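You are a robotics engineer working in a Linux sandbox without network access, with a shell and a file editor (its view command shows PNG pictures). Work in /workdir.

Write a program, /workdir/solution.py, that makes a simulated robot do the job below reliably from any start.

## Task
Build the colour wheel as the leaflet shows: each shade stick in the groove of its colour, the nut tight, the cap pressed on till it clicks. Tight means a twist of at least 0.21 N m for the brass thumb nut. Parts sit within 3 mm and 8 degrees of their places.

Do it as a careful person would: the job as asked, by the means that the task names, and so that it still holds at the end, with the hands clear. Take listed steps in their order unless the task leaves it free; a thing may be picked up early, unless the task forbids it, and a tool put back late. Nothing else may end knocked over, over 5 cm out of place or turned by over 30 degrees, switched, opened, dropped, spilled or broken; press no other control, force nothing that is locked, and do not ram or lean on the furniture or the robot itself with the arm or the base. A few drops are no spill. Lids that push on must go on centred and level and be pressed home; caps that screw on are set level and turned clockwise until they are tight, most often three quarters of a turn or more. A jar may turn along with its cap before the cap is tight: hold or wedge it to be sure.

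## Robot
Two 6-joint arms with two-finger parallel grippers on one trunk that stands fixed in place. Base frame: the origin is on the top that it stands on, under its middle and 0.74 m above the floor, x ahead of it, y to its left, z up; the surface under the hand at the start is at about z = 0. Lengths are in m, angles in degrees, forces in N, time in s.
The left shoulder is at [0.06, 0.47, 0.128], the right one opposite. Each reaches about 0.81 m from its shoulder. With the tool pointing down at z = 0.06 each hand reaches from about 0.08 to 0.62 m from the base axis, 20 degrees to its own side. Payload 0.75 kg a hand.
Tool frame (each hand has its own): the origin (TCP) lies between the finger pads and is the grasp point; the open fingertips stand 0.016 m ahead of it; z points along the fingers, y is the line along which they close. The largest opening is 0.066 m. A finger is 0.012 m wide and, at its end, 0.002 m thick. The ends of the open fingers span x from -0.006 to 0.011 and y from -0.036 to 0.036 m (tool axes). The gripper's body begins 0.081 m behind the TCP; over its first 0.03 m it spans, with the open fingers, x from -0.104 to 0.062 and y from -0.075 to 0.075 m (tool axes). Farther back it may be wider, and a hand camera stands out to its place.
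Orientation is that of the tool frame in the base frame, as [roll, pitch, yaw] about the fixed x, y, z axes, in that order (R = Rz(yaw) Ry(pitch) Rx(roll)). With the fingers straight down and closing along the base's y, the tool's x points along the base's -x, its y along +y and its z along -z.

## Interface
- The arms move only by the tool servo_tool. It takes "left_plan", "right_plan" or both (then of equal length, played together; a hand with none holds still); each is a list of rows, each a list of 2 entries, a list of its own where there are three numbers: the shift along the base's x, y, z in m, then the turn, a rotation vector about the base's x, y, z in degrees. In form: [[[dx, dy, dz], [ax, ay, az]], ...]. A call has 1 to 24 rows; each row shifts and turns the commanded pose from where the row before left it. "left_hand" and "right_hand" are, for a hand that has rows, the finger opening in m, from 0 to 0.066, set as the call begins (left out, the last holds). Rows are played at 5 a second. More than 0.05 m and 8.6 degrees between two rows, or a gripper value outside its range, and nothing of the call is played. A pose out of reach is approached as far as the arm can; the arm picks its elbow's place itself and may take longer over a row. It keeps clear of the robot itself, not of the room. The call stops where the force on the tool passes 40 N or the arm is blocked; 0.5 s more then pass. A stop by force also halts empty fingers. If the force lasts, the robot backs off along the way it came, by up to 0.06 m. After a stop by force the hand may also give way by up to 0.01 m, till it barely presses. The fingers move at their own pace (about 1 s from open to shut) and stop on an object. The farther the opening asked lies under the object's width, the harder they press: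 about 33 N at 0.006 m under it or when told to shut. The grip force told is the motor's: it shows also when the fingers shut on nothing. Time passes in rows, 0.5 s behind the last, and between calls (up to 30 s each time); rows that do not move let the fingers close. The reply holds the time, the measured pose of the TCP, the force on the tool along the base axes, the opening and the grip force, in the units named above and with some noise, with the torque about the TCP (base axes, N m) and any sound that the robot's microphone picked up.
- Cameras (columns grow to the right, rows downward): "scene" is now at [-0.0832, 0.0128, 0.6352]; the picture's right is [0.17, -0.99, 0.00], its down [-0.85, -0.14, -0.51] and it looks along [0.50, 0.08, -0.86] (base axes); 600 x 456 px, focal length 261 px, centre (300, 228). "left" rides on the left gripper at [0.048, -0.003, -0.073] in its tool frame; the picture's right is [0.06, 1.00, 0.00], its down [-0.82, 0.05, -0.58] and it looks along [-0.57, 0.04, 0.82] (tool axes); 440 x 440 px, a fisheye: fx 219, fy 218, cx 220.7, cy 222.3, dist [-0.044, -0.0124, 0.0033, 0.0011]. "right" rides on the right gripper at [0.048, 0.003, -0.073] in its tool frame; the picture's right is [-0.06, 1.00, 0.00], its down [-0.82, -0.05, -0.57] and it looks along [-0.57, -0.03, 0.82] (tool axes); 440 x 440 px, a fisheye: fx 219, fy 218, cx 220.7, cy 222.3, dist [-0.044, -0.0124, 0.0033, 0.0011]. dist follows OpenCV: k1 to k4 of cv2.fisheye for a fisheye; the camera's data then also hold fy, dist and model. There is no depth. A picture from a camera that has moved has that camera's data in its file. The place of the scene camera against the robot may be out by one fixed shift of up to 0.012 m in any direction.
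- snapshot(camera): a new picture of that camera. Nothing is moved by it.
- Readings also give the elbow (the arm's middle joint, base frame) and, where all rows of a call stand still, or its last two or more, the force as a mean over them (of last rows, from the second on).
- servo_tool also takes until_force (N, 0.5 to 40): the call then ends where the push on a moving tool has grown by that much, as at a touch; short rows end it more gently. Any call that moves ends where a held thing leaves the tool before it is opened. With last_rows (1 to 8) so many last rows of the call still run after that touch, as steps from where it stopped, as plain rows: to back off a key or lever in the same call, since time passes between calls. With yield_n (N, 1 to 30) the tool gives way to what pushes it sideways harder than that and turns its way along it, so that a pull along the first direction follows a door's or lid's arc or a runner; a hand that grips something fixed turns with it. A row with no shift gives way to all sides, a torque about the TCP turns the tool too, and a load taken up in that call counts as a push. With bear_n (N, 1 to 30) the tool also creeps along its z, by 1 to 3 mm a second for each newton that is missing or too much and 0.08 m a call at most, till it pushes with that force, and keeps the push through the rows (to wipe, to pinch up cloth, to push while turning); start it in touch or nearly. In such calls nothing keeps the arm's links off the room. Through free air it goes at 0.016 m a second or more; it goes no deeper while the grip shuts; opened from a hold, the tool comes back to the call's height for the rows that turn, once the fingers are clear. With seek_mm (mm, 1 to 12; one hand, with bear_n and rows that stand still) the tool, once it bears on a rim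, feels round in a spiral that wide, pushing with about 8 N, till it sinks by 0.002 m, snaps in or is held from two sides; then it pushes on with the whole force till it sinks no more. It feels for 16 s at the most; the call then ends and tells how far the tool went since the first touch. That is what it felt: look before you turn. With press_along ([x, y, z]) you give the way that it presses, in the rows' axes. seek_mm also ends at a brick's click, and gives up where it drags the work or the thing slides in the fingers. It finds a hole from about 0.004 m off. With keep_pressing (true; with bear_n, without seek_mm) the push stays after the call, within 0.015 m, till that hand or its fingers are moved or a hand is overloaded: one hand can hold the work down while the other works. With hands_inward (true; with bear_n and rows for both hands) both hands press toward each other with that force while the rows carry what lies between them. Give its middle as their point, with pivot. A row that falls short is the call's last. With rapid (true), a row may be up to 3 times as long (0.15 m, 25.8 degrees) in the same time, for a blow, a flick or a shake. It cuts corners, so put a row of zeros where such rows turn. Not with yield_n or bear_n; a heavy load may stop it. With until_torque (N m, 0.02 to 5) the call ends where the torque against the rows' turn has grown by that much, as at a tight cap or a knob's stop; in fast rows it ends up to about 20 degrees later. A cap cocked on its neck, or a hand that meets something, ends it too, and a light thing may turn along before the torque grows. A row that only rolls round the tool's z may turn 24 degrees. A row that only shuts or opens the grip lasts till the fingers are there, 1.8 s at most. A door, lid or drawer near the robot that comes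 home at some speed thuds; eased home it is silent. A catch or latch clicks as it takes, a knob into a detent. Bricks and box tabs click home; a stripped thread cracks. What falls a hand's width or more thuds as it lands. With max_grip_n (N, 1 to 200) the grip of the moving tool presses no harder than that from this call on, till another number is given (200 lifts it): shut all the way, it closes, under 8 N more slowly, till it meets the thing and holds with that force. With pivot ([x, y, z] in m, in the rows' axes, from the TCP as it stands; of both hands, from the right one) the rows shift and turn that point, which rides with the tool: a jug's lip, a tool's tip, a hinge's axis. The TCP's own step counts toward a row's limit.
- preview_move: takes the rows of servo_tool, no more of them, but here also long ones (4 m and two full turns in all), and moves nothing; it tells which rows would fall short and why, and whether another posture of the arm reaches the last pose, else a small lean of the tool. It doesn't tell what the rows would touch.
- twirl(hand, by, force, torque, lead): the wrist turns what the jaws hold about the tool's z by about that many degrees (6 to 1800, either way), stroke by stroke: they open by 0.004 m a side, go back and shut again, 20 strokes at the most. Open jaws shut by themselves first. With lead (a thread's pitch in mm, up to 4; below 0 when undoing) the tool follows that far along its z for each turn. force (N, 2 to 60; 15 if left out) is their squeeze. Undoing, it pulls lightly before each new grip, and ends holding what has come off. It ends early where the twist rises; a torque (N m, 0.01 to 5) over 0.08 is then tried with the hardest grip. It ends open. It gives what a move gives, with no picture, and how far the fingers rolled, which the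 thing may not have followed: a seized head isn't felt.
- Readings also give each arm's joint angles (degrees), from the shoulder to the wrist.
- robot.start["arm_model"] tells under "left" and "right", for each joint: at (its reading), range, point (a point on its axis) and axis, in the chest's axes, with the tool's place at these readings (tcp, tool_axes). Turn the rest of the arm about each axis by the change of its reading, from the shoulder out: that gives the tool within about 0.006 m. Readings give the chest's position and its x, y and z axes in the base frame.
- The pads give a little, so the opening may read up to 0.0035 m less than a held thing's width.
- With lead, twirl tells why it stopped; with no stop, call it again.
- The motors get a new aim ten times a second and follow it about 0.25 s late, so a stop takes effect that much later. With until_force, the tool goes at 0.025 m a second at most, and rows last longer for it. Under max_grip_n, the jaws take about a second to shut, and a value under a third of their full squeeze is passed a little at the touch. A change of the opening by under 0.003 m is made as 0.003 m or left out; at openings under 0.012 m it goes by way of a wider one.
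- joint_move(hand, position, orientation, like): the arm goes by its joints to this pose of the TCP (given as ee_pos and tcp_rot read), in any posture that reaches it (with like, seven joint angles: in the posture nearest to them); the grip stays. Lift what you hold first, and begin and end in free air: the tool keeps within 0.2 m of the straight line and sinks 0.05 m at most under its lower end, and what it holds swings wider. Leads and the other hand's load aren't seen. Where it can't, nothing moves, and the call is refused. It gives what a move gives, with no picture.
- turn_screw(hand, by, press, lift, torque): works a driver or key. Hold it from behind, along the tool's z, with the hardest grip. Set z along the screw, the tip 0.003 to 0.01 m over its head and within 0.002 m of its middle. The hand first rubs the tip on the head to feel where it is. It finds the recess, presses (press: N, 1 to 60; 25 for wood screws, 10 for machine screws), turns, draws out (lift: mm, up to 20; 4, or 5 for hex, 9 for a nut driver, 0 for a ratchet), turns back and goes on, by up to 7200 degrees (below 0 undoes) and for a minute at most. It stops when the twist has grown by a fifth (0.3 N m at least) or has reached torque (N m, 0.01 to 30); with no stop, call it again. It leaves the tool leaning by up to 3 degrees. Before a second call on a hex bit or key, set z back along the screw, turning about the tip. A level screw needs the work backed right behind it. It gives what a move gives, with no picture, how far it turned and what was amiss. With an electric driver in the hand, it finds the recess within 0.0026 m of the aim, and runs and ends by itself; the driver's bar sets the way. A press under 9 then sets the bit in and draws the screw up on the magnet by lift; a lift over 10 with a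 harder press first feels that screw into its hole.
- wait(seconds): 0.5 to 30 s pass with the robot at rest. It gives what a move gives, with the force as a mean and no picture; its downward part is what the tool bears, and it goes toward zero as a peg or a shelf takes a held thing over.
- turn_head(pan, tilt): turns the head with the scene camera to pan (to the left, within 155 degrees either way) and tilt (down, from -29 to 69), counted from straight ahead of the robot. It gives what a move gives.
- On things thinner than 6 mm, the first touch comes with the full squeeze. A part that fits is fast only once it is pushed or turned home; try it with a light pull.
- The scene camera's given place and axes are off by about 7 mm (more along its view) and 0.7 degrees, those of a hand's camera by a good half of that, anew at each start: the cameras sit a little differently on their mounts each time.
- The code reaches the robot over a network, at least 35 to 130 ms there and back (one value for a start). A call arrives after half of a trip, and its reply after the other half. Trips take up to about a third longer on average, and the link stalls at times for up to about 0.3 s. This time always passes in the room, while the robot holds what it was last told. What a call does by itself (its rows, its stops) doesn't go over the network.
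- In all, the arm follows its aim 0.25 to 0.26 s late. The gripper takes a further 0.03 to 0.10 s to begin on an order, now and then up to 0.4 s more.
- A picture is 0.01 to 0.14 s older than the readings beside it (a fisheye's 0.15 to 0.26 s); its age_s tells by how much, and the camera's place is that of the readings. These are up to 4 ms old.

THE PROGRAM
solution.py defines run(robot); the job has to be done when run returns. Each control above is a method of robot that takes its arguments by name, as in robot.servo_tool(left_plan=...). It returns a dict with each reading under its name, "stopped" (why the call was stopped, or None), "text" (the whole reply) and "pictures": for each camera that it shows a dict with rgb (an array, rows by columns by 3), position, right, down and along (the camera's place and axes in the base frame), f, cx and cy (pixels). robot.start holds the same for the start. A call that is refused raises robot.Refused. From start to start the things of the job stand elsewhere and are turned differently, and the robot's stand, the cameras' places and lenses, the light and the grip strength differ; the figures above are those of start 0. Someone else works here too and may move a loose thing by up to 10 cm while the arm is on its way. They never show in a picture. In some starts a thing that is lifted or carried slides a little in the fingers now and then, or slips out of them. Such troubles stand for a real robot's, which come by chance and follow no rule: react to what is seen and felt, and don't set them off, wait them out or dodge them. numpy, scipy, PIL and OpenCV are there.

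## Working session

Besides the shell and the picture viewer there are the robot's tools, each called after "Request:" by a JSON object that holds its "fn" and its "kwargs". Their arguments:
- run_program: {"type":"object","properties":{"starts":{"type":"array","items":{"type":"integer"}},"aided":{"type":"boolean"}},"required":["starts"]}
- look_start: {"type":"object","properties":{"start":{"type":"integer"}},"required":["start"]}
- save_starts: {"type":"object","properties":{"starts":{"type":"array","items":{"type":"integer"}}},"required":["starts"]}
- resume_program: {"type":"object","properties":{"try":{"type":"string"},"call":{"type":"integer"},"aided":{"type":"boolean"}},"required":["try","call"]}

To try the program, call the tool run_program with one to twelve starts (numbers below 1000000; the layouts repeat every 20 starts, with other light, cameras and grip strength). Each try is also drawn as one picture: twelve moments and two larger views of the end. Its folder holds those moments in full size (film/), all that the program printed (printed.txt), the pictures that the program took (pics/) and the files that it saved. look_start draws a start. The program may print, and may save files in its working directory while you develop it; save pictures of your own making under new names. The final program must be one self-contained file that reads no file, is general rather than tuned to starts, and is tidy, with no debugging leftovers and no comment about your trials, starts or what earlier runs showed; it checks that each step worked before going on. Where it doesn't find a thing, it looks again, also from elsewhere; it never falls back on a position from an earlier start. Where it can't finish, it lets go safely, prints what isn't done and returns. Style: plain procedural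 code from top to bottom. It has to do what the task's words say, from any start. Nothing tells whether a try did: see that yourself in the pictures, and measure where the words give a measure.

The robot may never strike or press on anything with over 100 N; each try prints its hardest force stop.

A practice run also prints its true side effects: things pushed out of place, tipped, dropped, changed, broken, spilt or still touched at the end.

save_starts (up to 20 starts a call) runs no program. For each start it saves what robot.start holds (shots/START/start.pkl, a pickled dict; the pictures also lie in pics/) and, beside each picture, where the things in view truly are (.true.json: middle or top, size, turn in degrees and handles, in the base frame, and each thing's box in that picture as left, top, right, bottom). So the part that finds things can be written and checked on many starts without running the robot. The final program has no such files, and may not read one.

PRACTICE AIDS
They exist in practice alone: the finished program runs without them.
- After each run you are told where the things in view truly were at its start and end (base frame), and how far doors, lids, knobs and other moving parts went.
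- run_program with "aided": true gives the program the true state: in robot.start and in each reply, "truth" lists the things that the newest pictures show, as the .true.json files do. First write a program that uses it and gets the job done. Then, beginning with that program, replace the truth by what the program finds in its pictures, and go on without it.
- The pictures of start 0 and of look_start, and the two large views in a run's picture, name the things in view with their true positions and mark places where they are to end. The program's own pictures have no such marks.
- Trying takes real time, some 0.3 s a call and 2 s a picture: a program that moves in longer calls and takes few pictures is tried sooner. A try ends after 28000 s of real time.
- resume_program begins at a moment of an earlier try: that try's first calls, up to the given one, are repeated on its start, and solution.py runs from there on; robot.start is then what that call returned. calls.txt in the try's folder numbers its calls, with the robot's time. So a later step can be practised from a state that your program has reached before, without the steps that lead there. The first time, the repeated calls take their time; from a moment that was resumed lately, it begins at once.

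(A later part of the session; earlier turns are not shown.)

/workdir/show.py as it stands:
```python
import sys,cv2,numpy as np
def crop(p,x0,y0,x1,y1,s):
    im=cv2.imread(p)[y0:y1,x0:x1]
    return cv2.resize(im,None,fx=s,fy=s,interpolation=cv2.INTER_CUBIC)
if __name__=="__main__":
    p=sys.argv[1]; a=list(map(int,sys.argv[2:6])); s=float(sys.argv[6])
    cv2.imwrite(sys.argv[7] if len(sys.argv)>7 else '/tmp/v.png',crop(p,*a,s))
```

View /workdir/runs/003_start0/film.png

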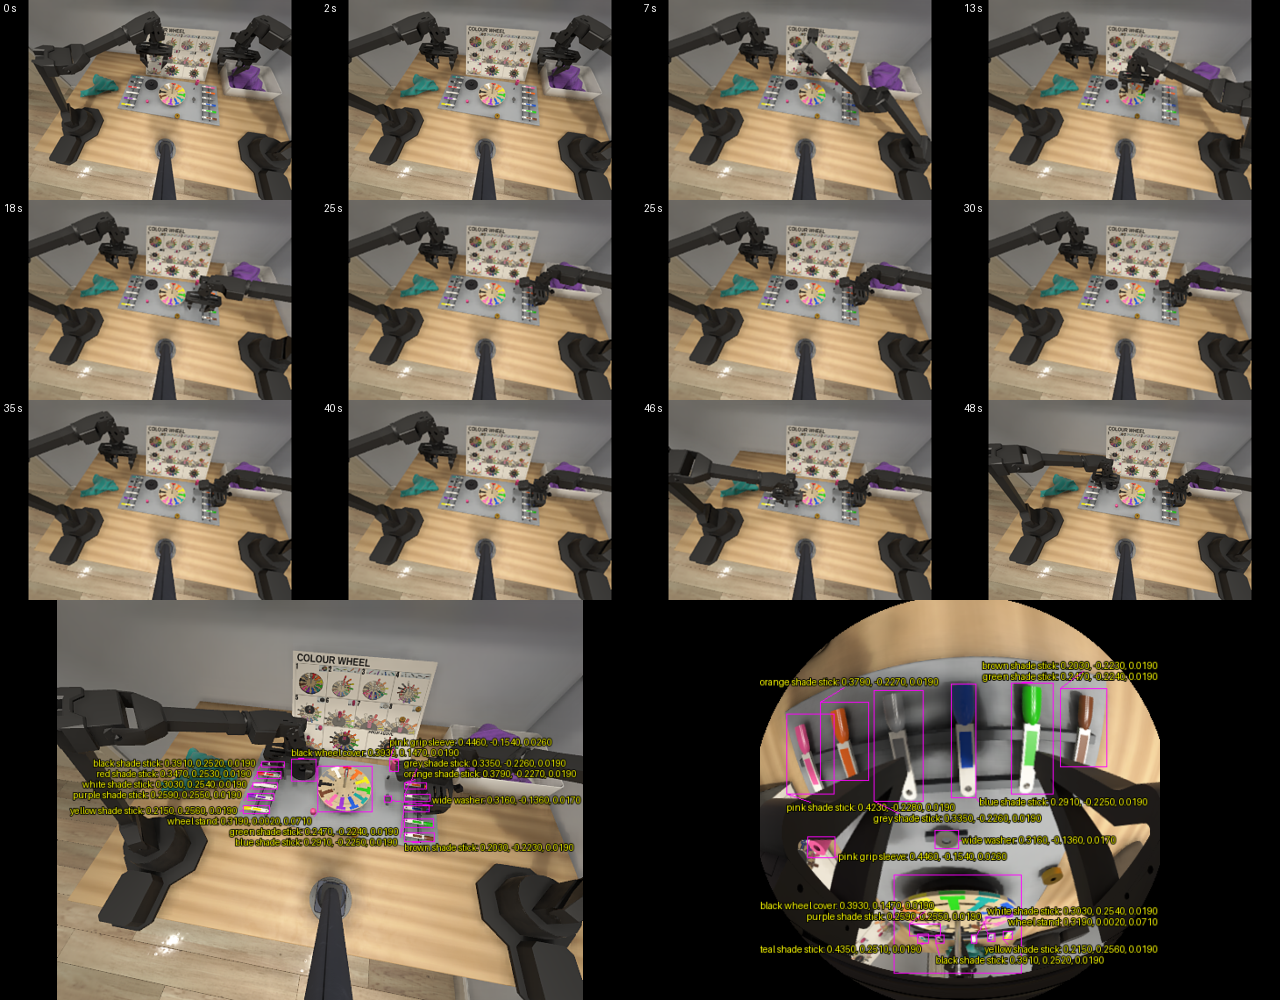

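```bash
cd /workdir/runs/003_start0/pics; python - <<'E'
import cv2,numpy as np
def L(n,s=2,rot=True):
    im=cv2.imread(n)
    im=cv2.resize(im,None,fx=s,fy=s,interpolation=cv2.INTER_CUBIC)
    return im[::-1,::-1] if rot else im
cv2.imwrite('/tmp/a.png',np.vstack([np.hstack([L('006_right.png'),L('009_right.png')])]))
cv2.imwrite('/tmp/b.png',np.vstack([np.hstack([L('019_right.png'),L('021_right.png')]),np.hstack([L('023_right.png'),L('027_right.png')])]))
cv2.imwrite('/tmp/c.png',np.vstack([np.hstack([L('030_right.png'),L('034_right.png')]),np.hstack([L('061_left.png'),L('063_left.png')])]))
E
```

```text
(no output)
```

View /tmp/a.png

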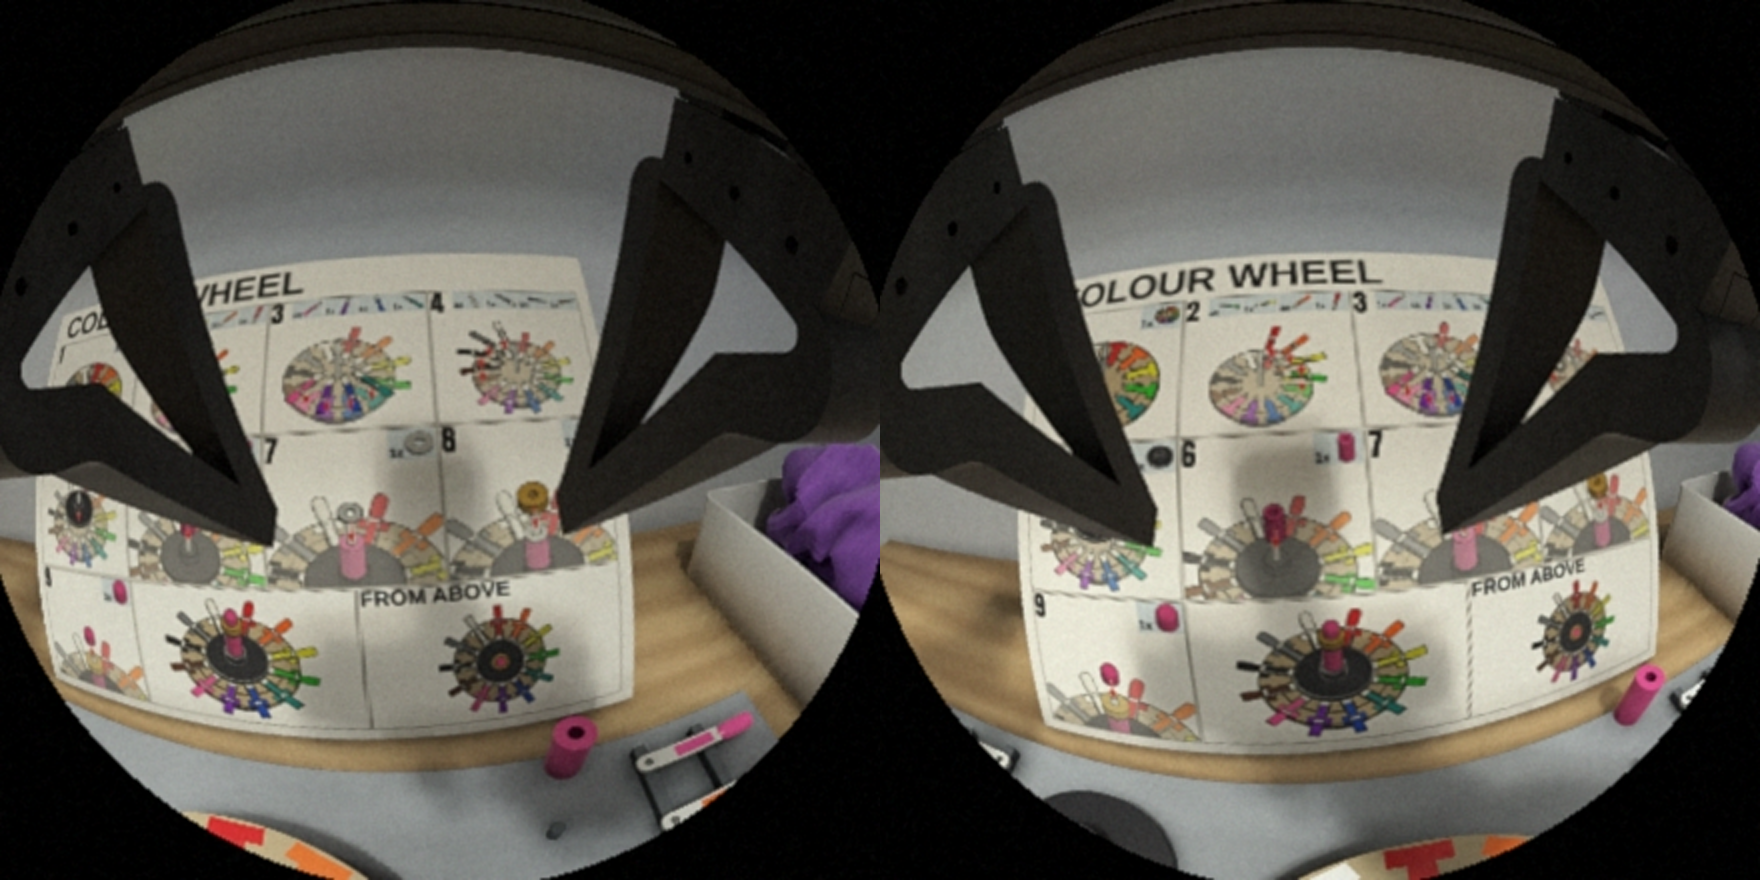

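View /tmp/b.png

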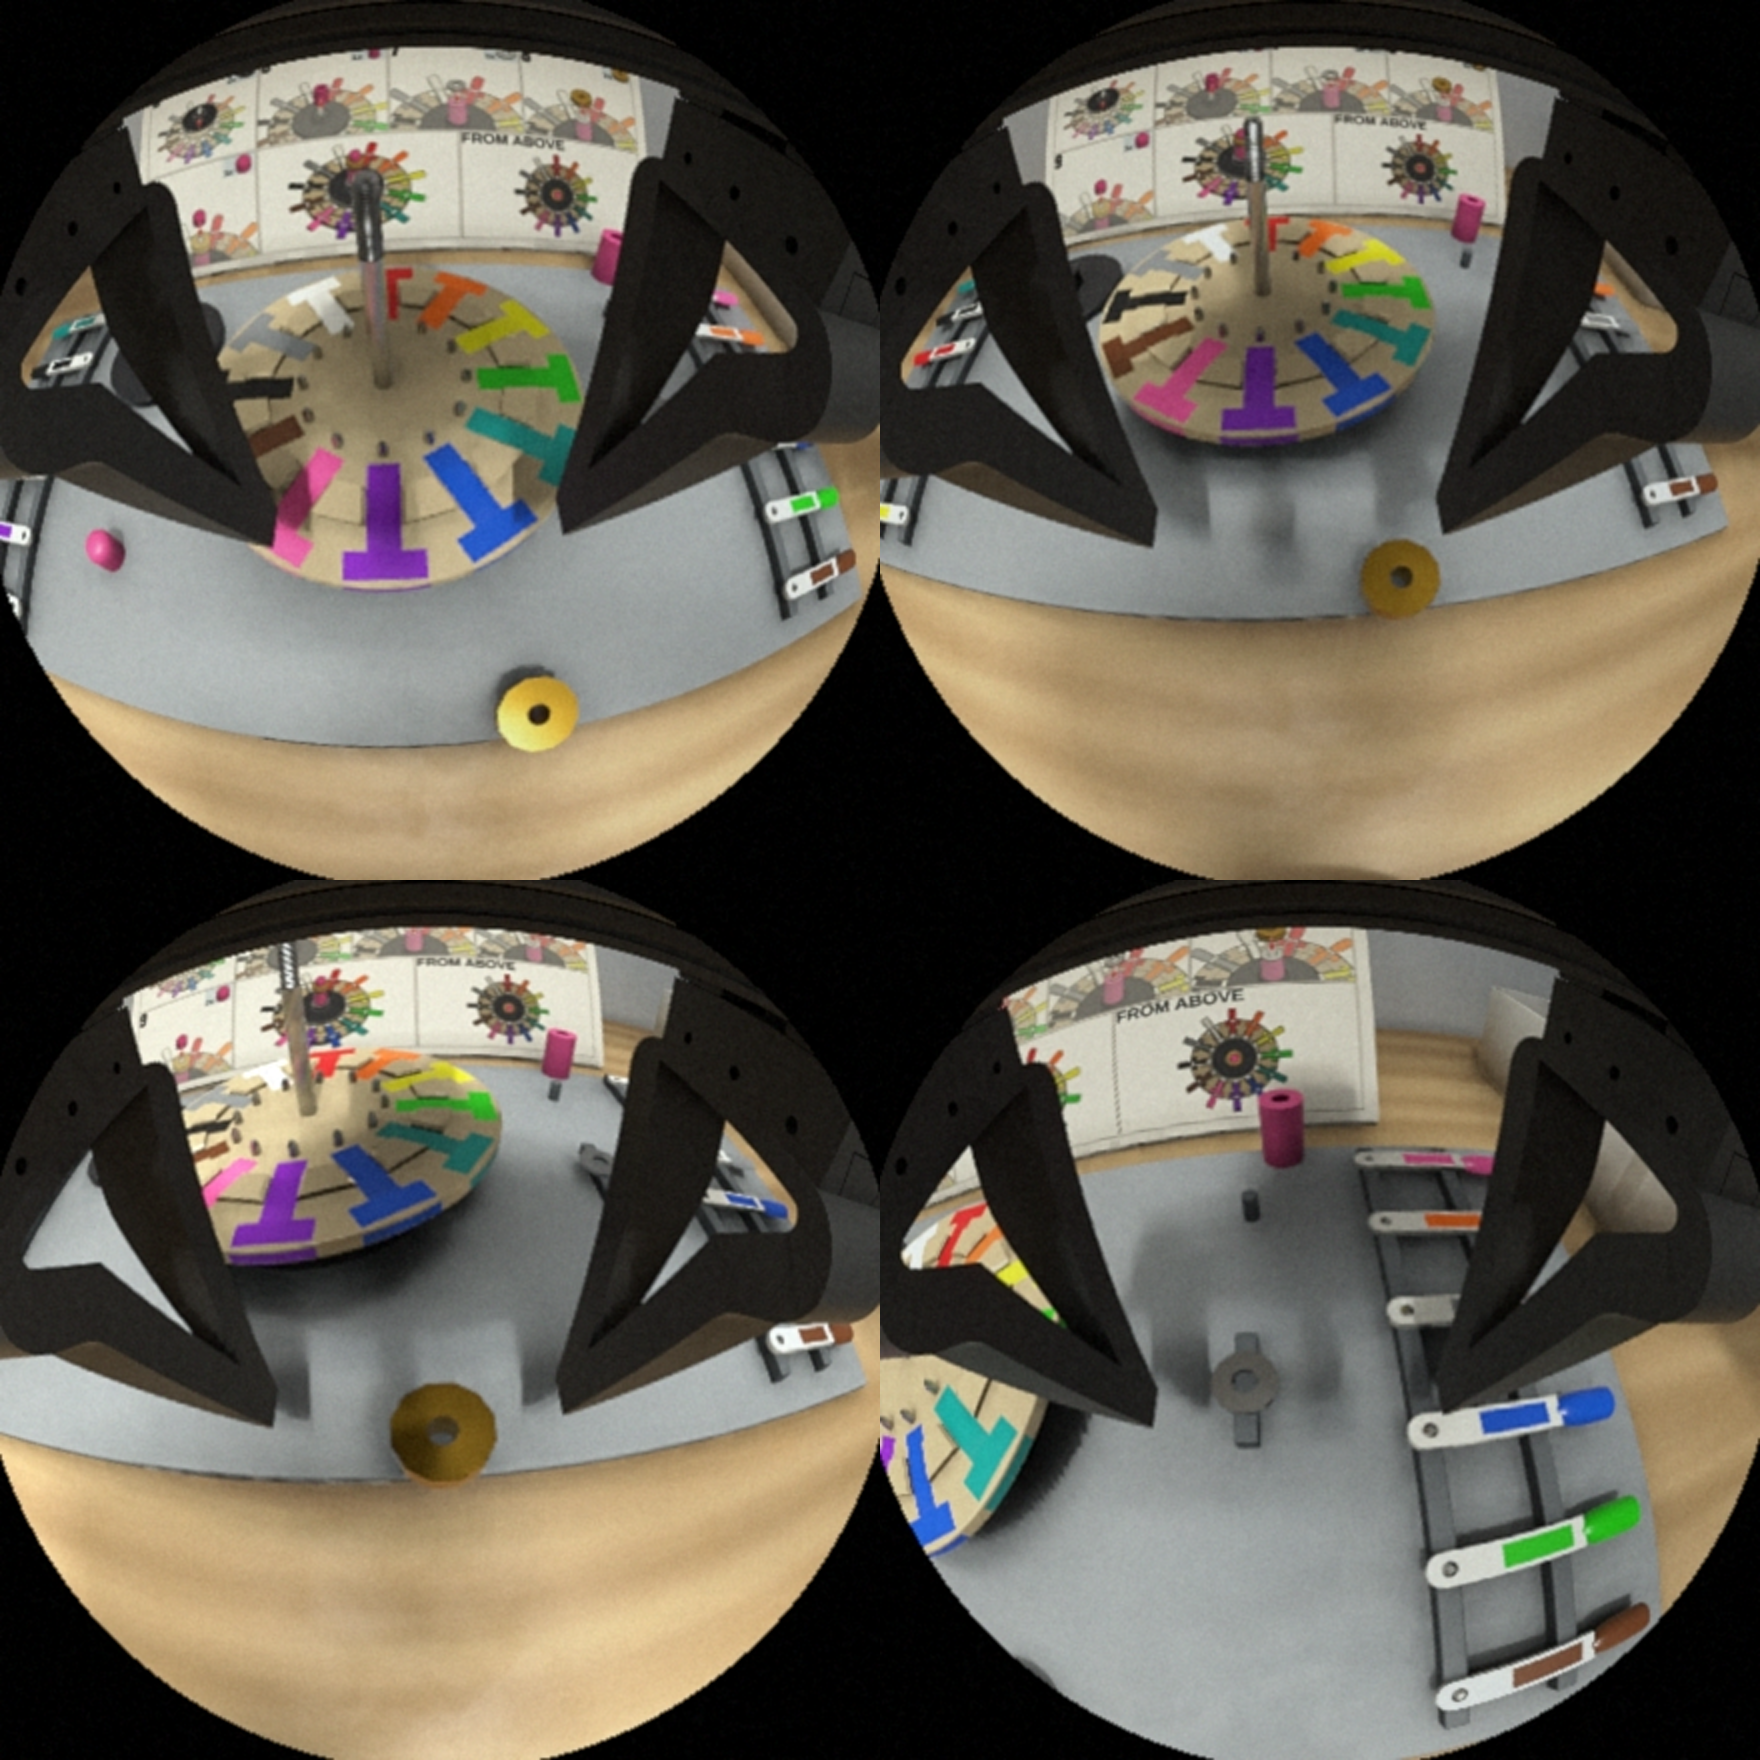

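View /tmp/c.png

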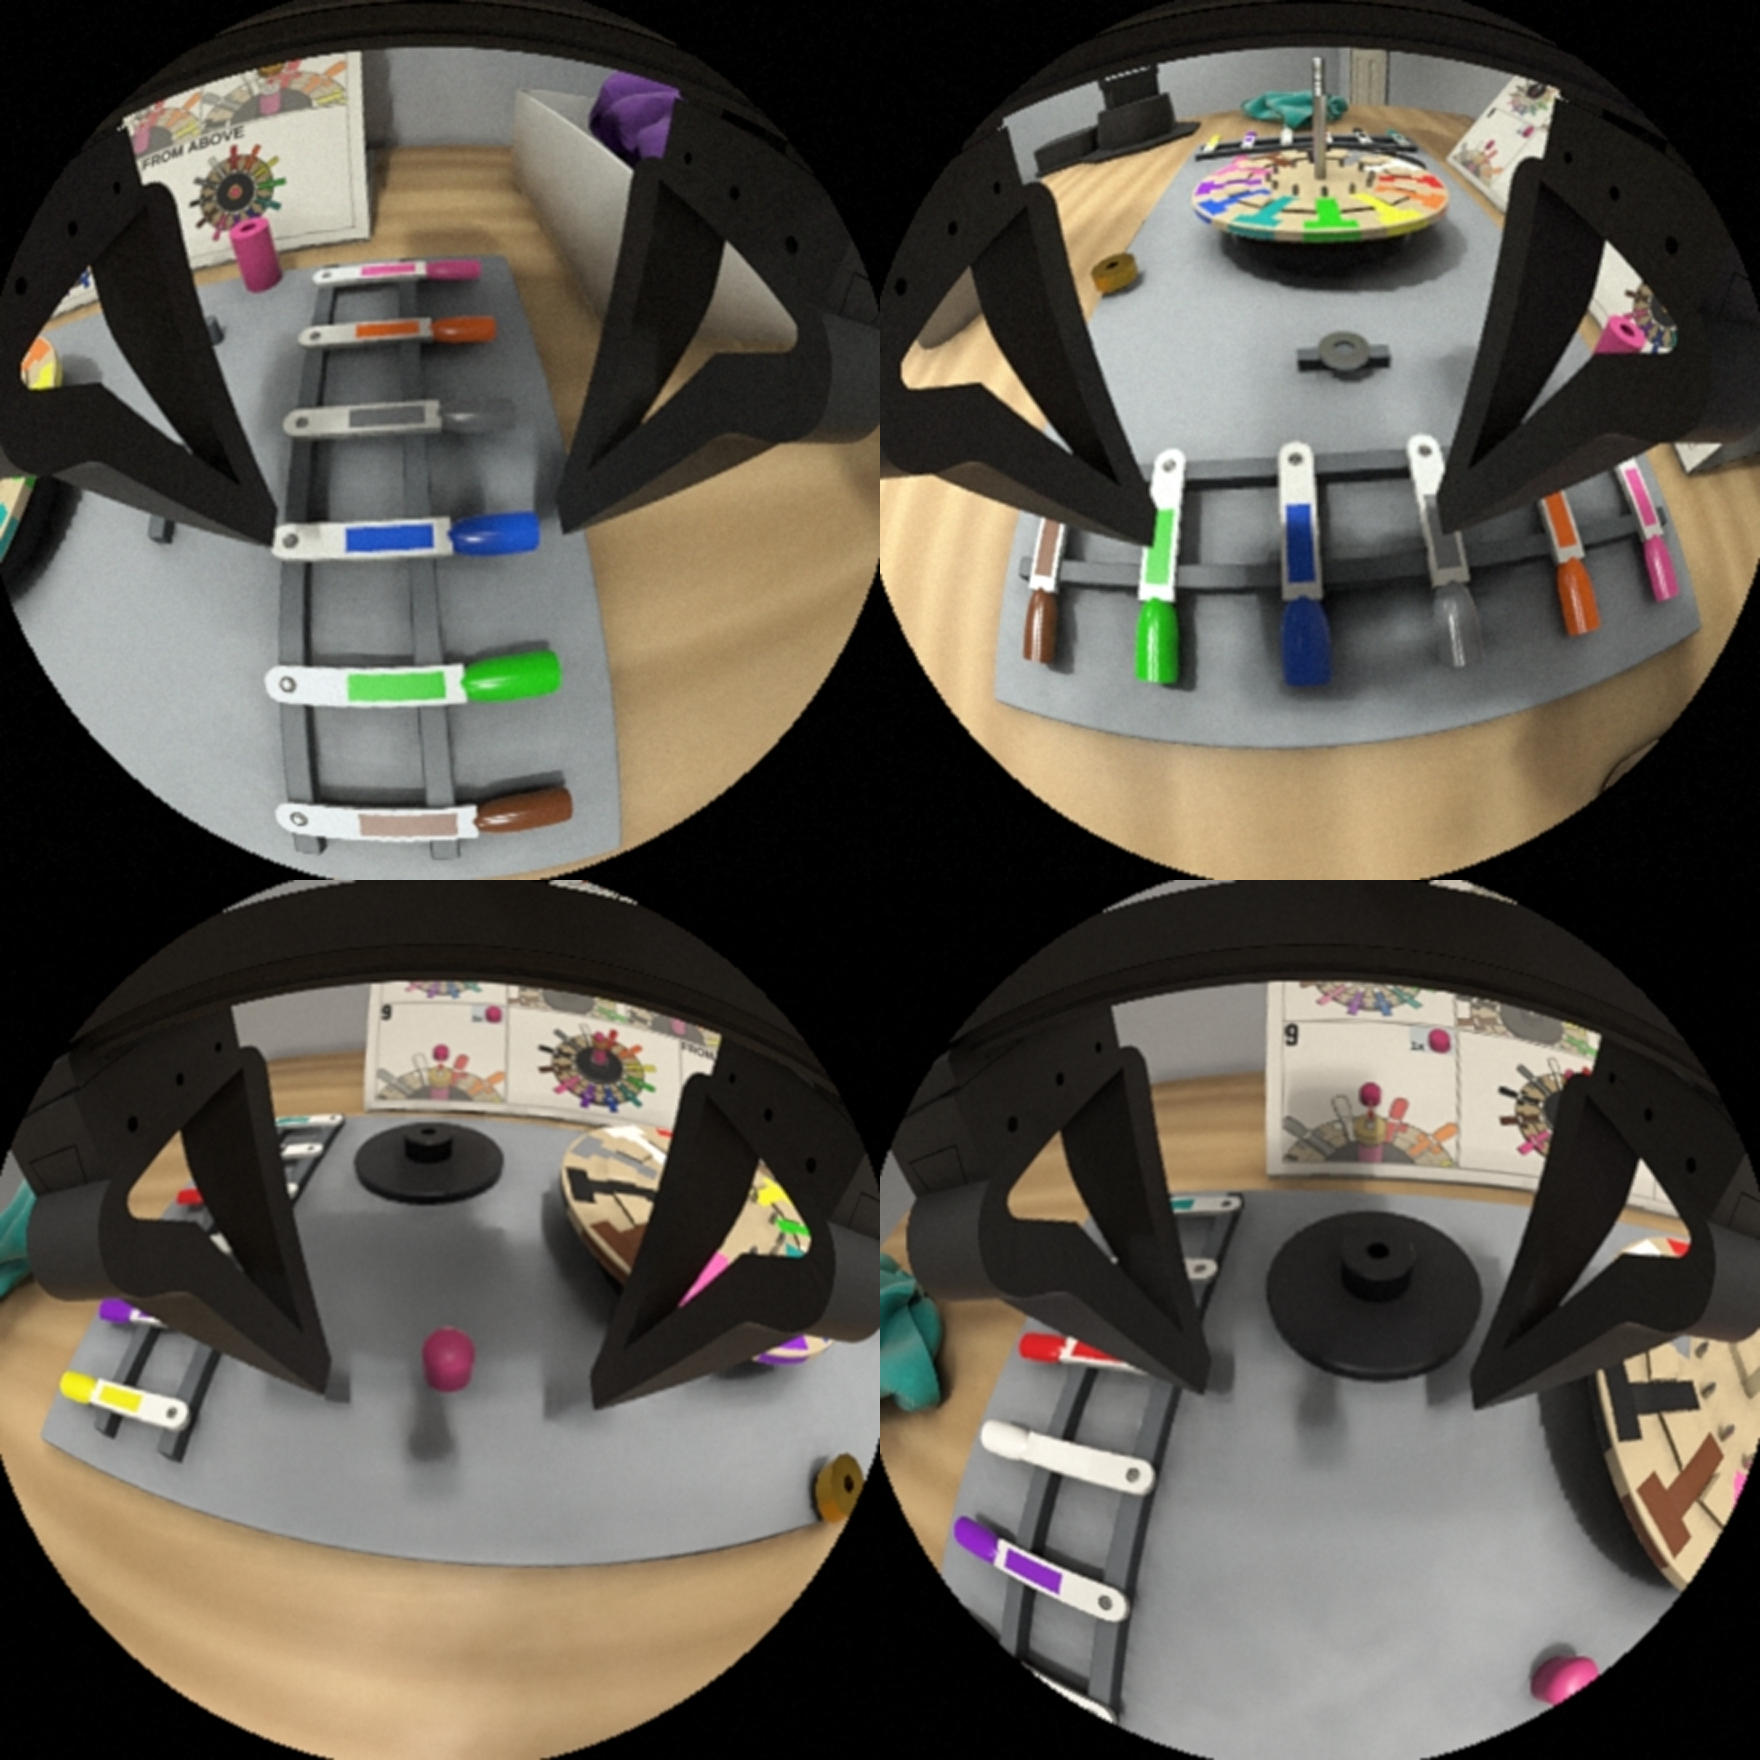

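```bash
cd /workdir; python - <<'E'
import pickle,numpy as np
np.set_printoptions(precision=4,suppress=True,linewidth=200)
L=pickle.load(open('runs/003_start0/log.pkl','rb'))
names=set()
for tag,r in L:
    if tag.startswith('snap'):
        t=r['truth']
        print(tag,type(t),len(t),[x['name'] for x in t if 'stick' not in x['name']])
print(L[-1][1]['truth'][:2])
print(L[-1][1]['pictures']['left'].keys())
print(L[1][1].keys())
E
python show.py runs/003_start0/pics/019_right.png 130 120 340 320 6 /tmp/a.png
python - <<'E'
import cv2
im=cv2.imread('/tmp/a.png')[::-1,::-1]
import numpy as np,sys
sys.path.insert(0,'/workdir')
from show import crop
b=crop('/workdir/runs/003_start0/pics/023_right.png',180,240,360,420,7)[::-1,::-1]
cv2.imwrite('/tmp/a.png',im); cv2.imwrite('/tmp/b.png',b)
E
```

```text
snap  <class 'list'> 16 ['wheel stand', 'black wheel cover', 'pink grip sleeve', 'wide washer']
snap leaf1 <class 'list'> 16 ['wheel stand', 'black wheel cover', 'pink grip sleeve', 'wide washer']
snap leaf2 <class 'list'> 16 ['wheel stand', 'black wheel cover', 'pink grip sleeve', 'wide washer']
snap leaf3 <class 'list'> 16 ['wheel stand', 'black wheel cover', 'pink grip sleeve', 'wide washer']
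snap leaf4 <class 'list'> 16 ['wheel stand', 'black wheel cover', 'pink grip sleeve', 'wide washer']
snap w1 <class 'list'> 16 ['wheel stand', 'black wheel cover', 'pink grip sleeve', 'wide washer']
snap w2 <class 'list'> 16 ['wheel stand', 'black wheel cover', 'pink grip sleeve', 'wide washer']
snap w3 <class 'list'> 16 ['wheel stand', 'black wheel cover', 'pink grip sleeve', 'wide washer']
snap w4 <class 'list'> 16 ['wheel stand', 'black wheel cover', 'pink grip sleeve', 'wide washer']
snap w5 <class 'list'> 16 ['wheel stand', 'black wheel cover', 'pink grip sleeve', 'wide washer']
snap washer <class 'list'> 16 ['wheel stand', 'black wheel cover', 'pink grip sleeve', 'wide washer']
snap stick <class 'list'> 16 ['wheel stand', 'black wheel cover', 'pink grip sleeve', 'wide washer']
snap stick2 <class 'list'> 16 ['wheel stand', 'black wheel cover', 'pink grip sleeve', 'wide washer']
snap cap <class 'list'> 16 ['wheel stand', 'black wheel cover', 'pink grip sleeve', 'wide washer']
snap cover <class 'list'> 16 ['wheel stand', 'black wheel cover', 'pink grip sleeve', 'wide washer']
[{'name': 'wheel stand', 'centre': [0.319, 0.002, 0.071], 'size': [0.164, 0.164, 0.126], 'yaw': -91.0, 'tilt': 0, 'foot_top_z': [0.008, 0.135]}, {'name': 'red shade stick', 'centre': [0.347, 0.253, 0.019], 'size': [0.08, 0.013, 0.005], 'yaw': 89.0, 'tilt': 0, 'foot_top_z': [0.017, 0.022]}]
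dict_keys(['position', 'right', 'down', 'along', 'f', 'cx', 'cy', 'fy', 'dist', 'model', 'age_s', 'rgb'])
dict_keys(['stopped', 'text', 'time', 'left_ee_pos', 'left_tcp_rot', 'left_force', 'left_wrist_torque', 'left_gripper_width', 'left_grip_force', 'left_joint angles', 'left_elbow', 'right_ee_pos', 'right_tcp_rot', 'right_force', 'right_wrist_torque', 'right_gripper_width', 'right_grip_force', 'right_joint angles', 'right_elbow', "left joints allow a turn about the tool's z of", 'chest position', 'chest axes', 'head pan, tilt', 'truth', 'pictures'])
```

View /tmp/a.png

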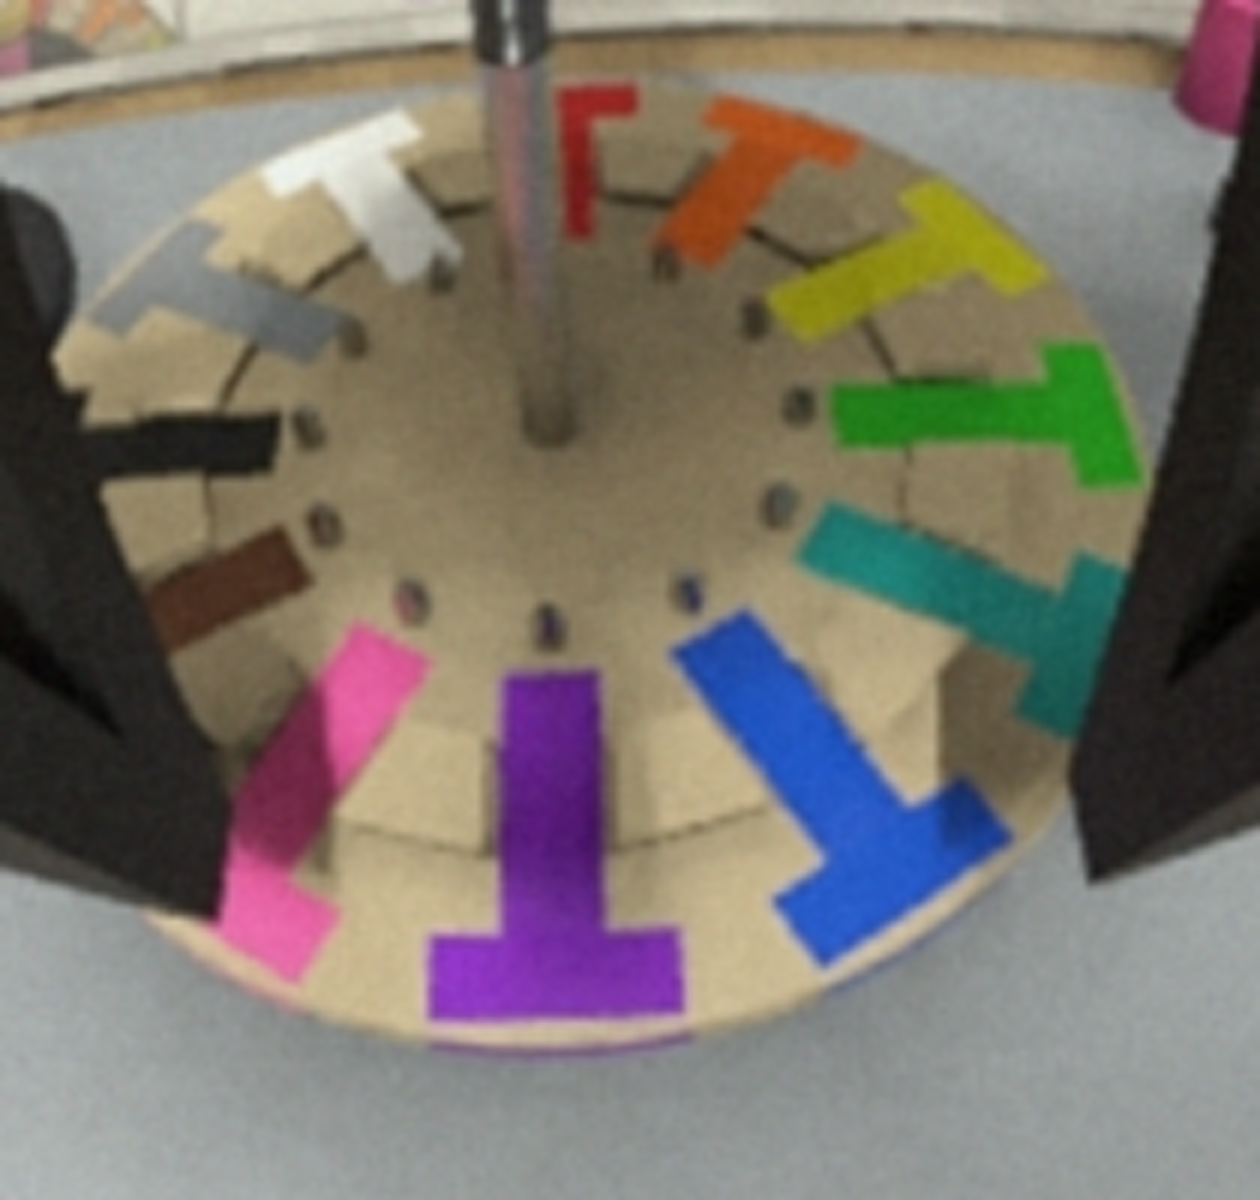

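View /tmp/b.png

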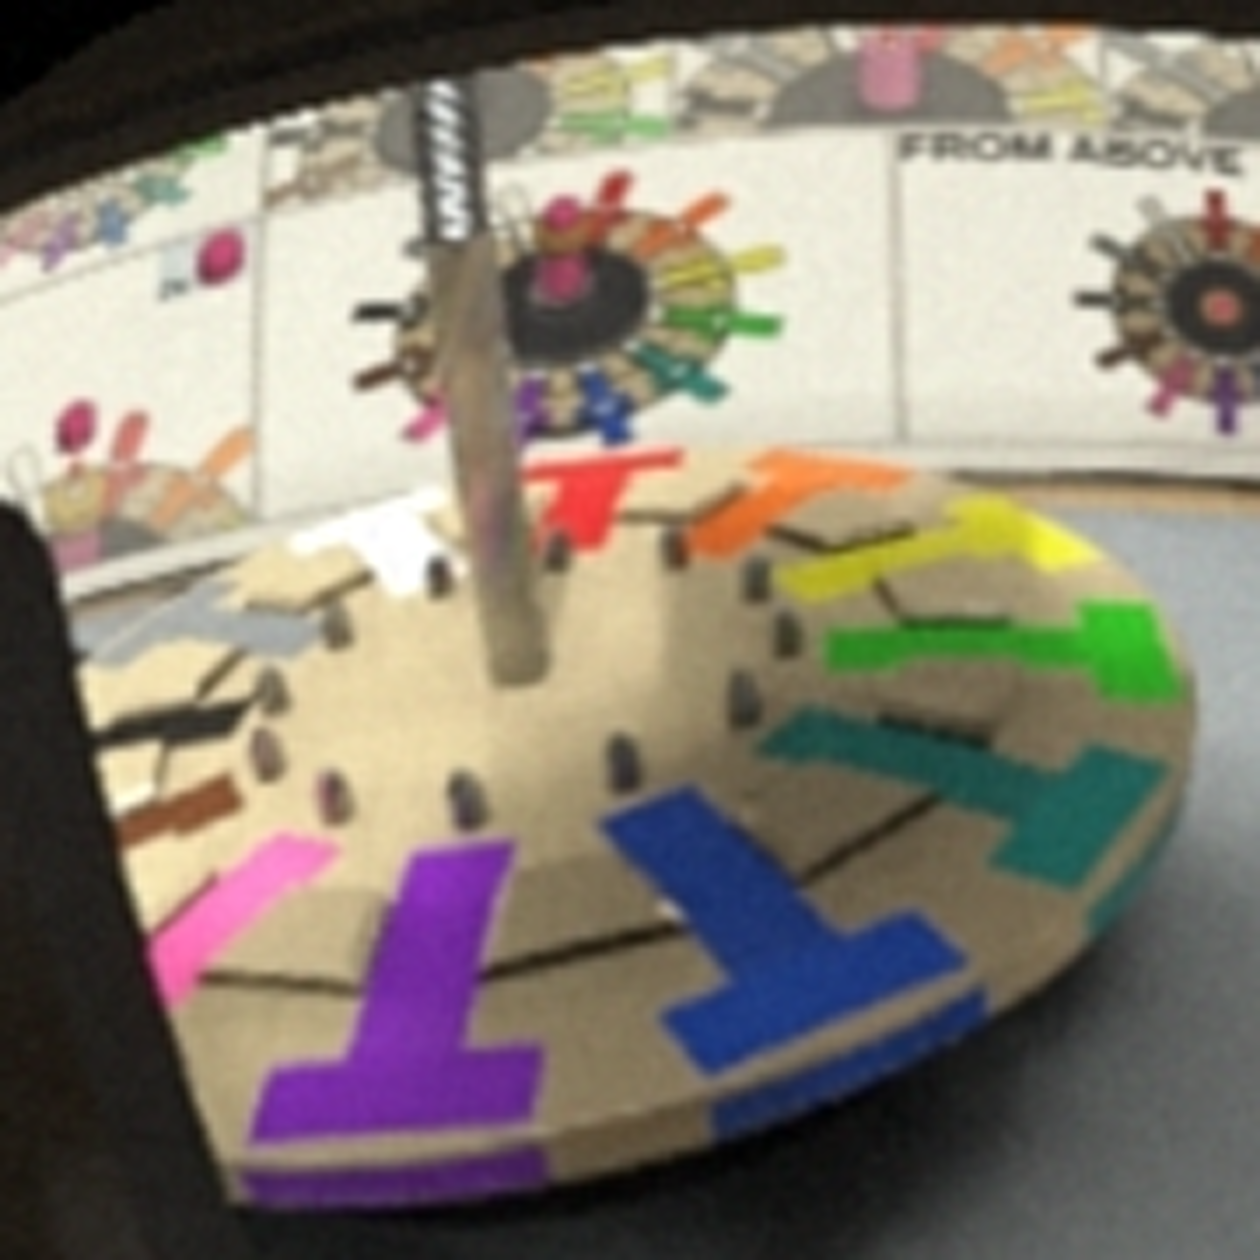

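```bash
cd /workdir; cat > dev/base1.py <<'E'
import numpy as np, pickle, time
from scipy.spatial.transform import Rotation as Rot
np.set_printoptions(precision=4,suppress=True,linewidth=200)
LOG=[]
S={}
CMD={}
def T4(R,p):
    T=np.eye(4); T[:3,:3]=R; T[:3,3]=p; return T
def pose(h,r=None):
    r=r or S['r']
    return T4(Rot.from_euler('xyz',r[h+'_tcp_rot'],degrees=True).as_matrix(),r[h+'_ee_pos'])
def down(yaw,lean=0):
    return (Rot.from_euler('z',yaw,degrees=True)*Rot.from_euler('y',-lean,degrees=True)*Rot.from_euler('xyz',[180,0,180],degrees=True)).as_matrix()
J6=[0,1,3,4,5,6]
def fk(h,q):
    m=S['model'][h]; T=np.eye(4); pts=[];axs=[]
    for i,j in enumerate(J6):
        a=np.array(m['axis'][j]); a=a/np.linalg.norm(a); p=np.array(m['point'][j])+S['chest']
        pts.append(T[:3,:3]@p+T[:3,3]); axs.append(T[:3,:3]@a)
        R=Rot.from_rotvec(a*(q[i]-np.radians(m['at'][j]))).as_matrix()
        T=T@T4(R,p-R@p)
    T=T@T4(Rot.from_matrix(np.array(m['tool_axes']).T).as_matrix(),np.array(m['tcp'])+S['chest'])
    J=np.array([np.r_[np.cross(a,T[:3,3]-p),a] for a,p in zip(axs,pts)]).T
    return T,J
def diff(A,B):
    return np.r_[A[:3,3]-B[:3,3],Rot.from_matrix(A[:3,:3]@B[:3,:3].T).as_rotvec()]
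def ik(h,T,q):
    q=np.array(q,float)
    for _ in range(30):
        F,J=fk(h,q); e=diff(T,F)
        if np.abs(e).max()<1e-7: break
        d=np.linalg.solve(J.T@J+1e-6*np.eye(6),J.T@e); q+=d/max(1,np.abs(d).max()/0.3)
    return q
def joints(h,r=None):
    r=r or S['r']
    return np.radians(np.array(r[h+'_joint angles'])[J6])
def init(r):
    S['r']=r; S['model']=r['arm_model']; S['chest']=np.array(r['chest position'])
    for h in ('left','right'): CMD[h]=T4(down(0),np.array(r[h+'_ee_pos']))
    rec('start',r)
def rec(tag,r):
    if 'time' in r: S['r']=r
    LOG.append((tag,r,{h:CMD[h].copy() for h in CMD},S['r']))
    return r
def goT(robot,h,T,step=0.03,hold=0,tag='go',**kw):
    e=diff(T,CMD[h]); d=e[:3]; w=np.degrees(e[3:])
    n=int(max(np.ceil(np.linalg.norm(d)/step),np.ceil(np.linalg.norm(w)/8),1))
    rows=[[list(d/n),list(w/n)]]*n+[[[0,0,0],[0,0,0]]]*hold
    CMD[h]=T.copy()
    while rows:
        r=rec(tag,robot.servo_tool(**{h+'_plan':rows[:24]},**kw)); rows=rows[24:]
    e=diff(pose(h),T)
    if tag=='go': print('go',h,T[:3,3],'err',e[:3]*1e3,np.degrees(e[3:]).round(1),r['stopped'],r[h+'_force'],r[h+'_joint angles'],'t',r['time'],r['text'].split('time:')[0])
    return r
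def go(robot,h,p,R,**kw):
    return goT(robot,h,T4(R,p),**kw)
def snap(robot,c,tag=''):
    return rec('snap '+tag,robot.snapshot(camera=c))
E
cat dev/base1.py > solution.py; cat >> solution.py <<'E'
def run(robot):
    init(robot.start)
    C=np.array([0.319,0.002,0])
    try:
        go(robot,'left',[0.25,0.3,0.24],down(0))
        for h,sg in (('right',1),('left',-1)):
            def at(yaw,r,z,lean=0):
                u=np.array([np.cos(np.radians(sg*yaw)),np.sin(np.radians(sg*yaw)),0])
                go(robot,h,C-r*u+[0,0,z],down(sg*yaw,lean),hold=2); snap(robot,h,'wheel')
            at(60,0.12,0.2); at(60,0.06,0.18); at(60,0.0,0.18,15); at(60,0.0,0.18,30); at(60,0.06,0.18,15)
            at(60,0.12,0.16); at(60,0.12,0.11); at(60,0.09,0.09); at(60,0.09,0.09,15); at(60,0.11,0.10,-15); at(60,0.13,0.09,40); at(60,0.14,0.08,60); at(60,0.12,0.12,20)
            for y in (30,0,-25,0,30,60,90,120,140,120,90,60):
                at(y,0.10,0.10)
            at(60,0.09,0.09)
            q0=ik(h,CMD[h],joints(h))
            seq=list(np.arange(1,9)*0.15)+list(np.arange(7,-9,-1)*0.15)+list(np.arange(-7,1)*0.15)
            for i,s in enumerate(seq):
                q=q0+np.radians(s)*np.array([1,1,-1,2,2,2])
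                goT(robot,h,fk(h,q)[0],tag='tri',hold=1)
                if i%2==0: snap(robot,h,'wheel')
            for i in range(4): rec('wait',robot.wait(seconds=2))
            go(robot,h,[0.2,-sg*0.12,0.2],down(sg*60))
            go(robot,h,[0.12,-sg*0.12,0.15],down(0))
            for w in (0.066,0.05,0.03,0.02,0.012,0.0,0.066):
                goT(robot,h,CMD[h],hold=6,tag='grip',**{h+'_hand':w}); snap(robot,h,'fingers'); print(w,S['r'][h+'_gripper_width'],S['r'][h+'_grip_force'])
            go(robot,h,[0.25,-sg*0.3,0.24],down(0))
    finally:
        pickle.dump(LOG,open('log.pkl','wb'))
E
```

```text
(no output)
```

Request:
{"fn": "run_program", "kwargs": {"starts": [0]}}

```text
start 0: the program ran to its end; ended at 239 s after 243 calls; force stops 0; side effects: none; picture: runs/004_start0/film.png
truly, at the start (base frame, m): wheel stand middle [0.319, 0.002, 0.071], turned -91.0 degrees; red shade stick middle [0.347, 0.253, 0.019], turned 89.0 degrees; orange shade stick middle [0.379, -0.227, 0.019], turned -91.0 degrees; yellow shade stick middle [0.215, 0.256, 0.019], turned 89.0 degrees; green shade stick middle [0.247, -0.224, 0.019], turned -91.0 degrees; teal shade stick middle [0.435, 0.251, 0.019], turned 89.0 degrees; blue shade stick middle [0.291, -0.225, 0.019], turned -91.0 degrees; purple shade stick middle [0.259, 0.255, 0.019], turned 89.0 degrees; pink shade stick middle [0.423, -0.228, 0.019], turned -91.0 degrees; brown shade stick middle [0.203, -0.223, 0.019], turned -91.0 degrees; black shade stick middle [0.391, 0.252, 0.019], turned 89.0 degrees; grey shade stick middle [0.335, -0.226, 0.019], turned -91.0 degrees; white shade stick middle [0.303, 0.254, 0.019], turned 89.0 degrees; black wheel cover middle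 [0.393, 0.147, 0.019], turned -91.0 degrees; pink grip sleeve middle [0.446, -0.154, 0.026], turned 139.0 degrees; wide washer middle [0.316, -0.136, 0.017], turned -91.0 degrees
truly, at the end (base frame, m): wheel stand middle [0.319, 0.002, 0.071], turned -91.0 degrees; red shade stick middle [0.347, 0.253, 0.019], turned 89.0 degrees; orange shade stick middle [0.379, -0.227, 0.019], turned -91.0 degrees; yellow shade stick middle [0.215, 0.256, 0.019], turned 89.0 degrees; green shade stick middle [0.247, -0.224, 0.019], turned -91.0 degrees; teal shade stick middle [0.435, 0.251, 0.019], turned 89.0 degrees; blue shade stick middle [0.291, -0.225, 0.019], turned -91.0 degrees; purple shade stick middle [0.259, 0.255, 0.019], turned 89.0 degrees; pink shade stick middle [0.423, -0.228, 0.019], turned -91.0 degrees; brown shade stick middle [0.203, -0.223, 0.019], turned -91.0 degrees; black shade stick middle [0.391, 0.252, 0.019], turned 89.0 degrees; grey shade stick middle [0.335, -0.226, 0.019], turned -91.0 degrees; white shade stick middle [0.303, 0.254, 0.019], turned 89.0 degrees; black wheel cover middle [0.393, 0.147, 0.019], turned -91.0 degrees; pink grip sleeve middle [0.446, -0.154, 0.026], turned 139.0 degrees; wide washer middle [0.316, -0.136, 0.017], turned -91.0 degrees
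-22.9  -0.5] None [-2.4, 10.2, -1.1] [76.2, 10.5, 0.0, 111.8, -28.3, 42.1, 64.3] t 145.7 
go left [0.219 0.002 0.1  ] err [ -8.7  15.7 -28.6] [  0.4 -26.8  -0.4] None [-1.2, 10.6, -0.3] [82.4, 25.7, 0.0, 88.6, -29.4, 65.4, 94.4] t 147.7 
go left [ 0.2284 -0.0403  0.1   ] err [-10.2692  12.4618 -29.8   ] [ 11.4 -24.3  -1. ] None [-3.7, 18.1, -1.6] [81.9, 42.6, 0.0, 59.0, -25.6, 86.9, 109.2] t 149.7 
go left [0.219 0.002 0.1  ] err [ -8.1  15.  -45.1] [  2.1 -26.3  -0.4] None [2.4, -14.1, -3.4] [82.3, 28.1, 0.0, 87.7, -29.1, 65.5, 94.5] t 151.6 
go left [0.2324 0.052  0.1   ] err [-10.0975  13.8    -37.1   ] [-11.7 -22.7  -0.6] None [2.2, -12.7, -2.0] [76.8, 12.7, 0.0, 110.6, -28.5, 43.2, 64.9] t 153.6 
go left [0.269  0.0886 0.1   ] err [-10.5     12.5975 -36.    ] [-21.4 -12.   -0.5] None [4.5, -10.6, -2.8] [61.9, 6.2, 0.0, 119.2, -0.8, 30.1, 2.0] t 155.7 
go left [0.319 0.102 0.1  ] err [-12.8  14.  -29.1] [-26.2   1.1  -0.2] None [-7.4, 6.8, 0.0] [46.8, 10.3, 0.0, 112.4, 28.2, 41.8, -62.1] t 157.6 
go left [0.369  0.0886 0.1   ] err [-13.6     14.7975 -29.    ] [-22.5  14.4   0.2] None [-11.1, 8.8, -0.9] [40.3, 24.5, 0.0, 90.5, 29.5, 64.4, -92.5] t 159.6 
go left [0.3956 0.0663 0.1   ] err [-11.1044  14.1212 -30.2   ] [-16.5  21.4   0.1] None [-12.3, 10.7, -0.6] [40.1, 37.5, 0.0, 68.3, 26.7, 81.4, -105.5] t 161.4 
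go left [0.369  0.0886 0.1   ] err [-10.8     14.0975 -44.4   ] [-21.3  15.9   0. ] None [9.7, -8.3, -3.4] [40.1, 27.4, 0.0, 88.9, 29.4, 65.3, -92.9] t 163.2 
go left [0.319 0.102 0.1  ] err [ -9.9  15.1 -40.3] [-25.3   2.1   0. ] None [9.2, -8.2, -2.5] [46.3, 12.3, 0.0, 111.8, 28.4, 42.1, -62.8] t 165.2 
go left [0.269  0.0886 0.1   ] err [ -9.7     14.4975 -37.6   ] [-21.6 -11.7  -0.1] None [6.8, -9.2, -2.9] [61.4, 6.2, 0.0, 119.7, 0.3, 29.6, 1.0] t 167.1 
go left [0.274  0.0799 0.09  ] err [-12.      17.8577 -28.1   ] [-22.5 -12.3  -0.1] None [-5.0, 8.1, 0.7] [61.5, 6.8, 0.0, 119.2, -0.1, 28.4, 1.4] t 168.5 
go left [0.2  0.12 0.2 ] err [ -7.3  12.8 -38.6] [-21.4 -11.9  -0.4] None [1.6, -1.7, -6.2] [70.8, -12.2, 0.0, 119.8, -5.4, 48.4, 13.2] t 217.0 
go left [0.12 0.12 0.15] err [ -7.1  14.9 -26.7] [ -0.2 -27.   -0.6] None [1.6, 10.1, -3.1] [96.4, 0.8, 0.0, 114.1, -28.6, 70.5, 106.7] t 219.2 
0.066 0.066 0.0
0.05 0.0499 0.2
0.03 0.03 0.0
0.02 0.0199 0.2
0.012 0.012 0.0
0.0 0.0 26.5
0.066 0.0655 0.0
go left [0.25 0.3  0.24] err [ -9.3   9.8 -29.6] [  0.5 -26.4  -0.6] None [3.3, -7.0, 2.3] [60.3, -33.0, 0.0, 127.4, -24.0, 73.6, 64.1] t 238.6
```

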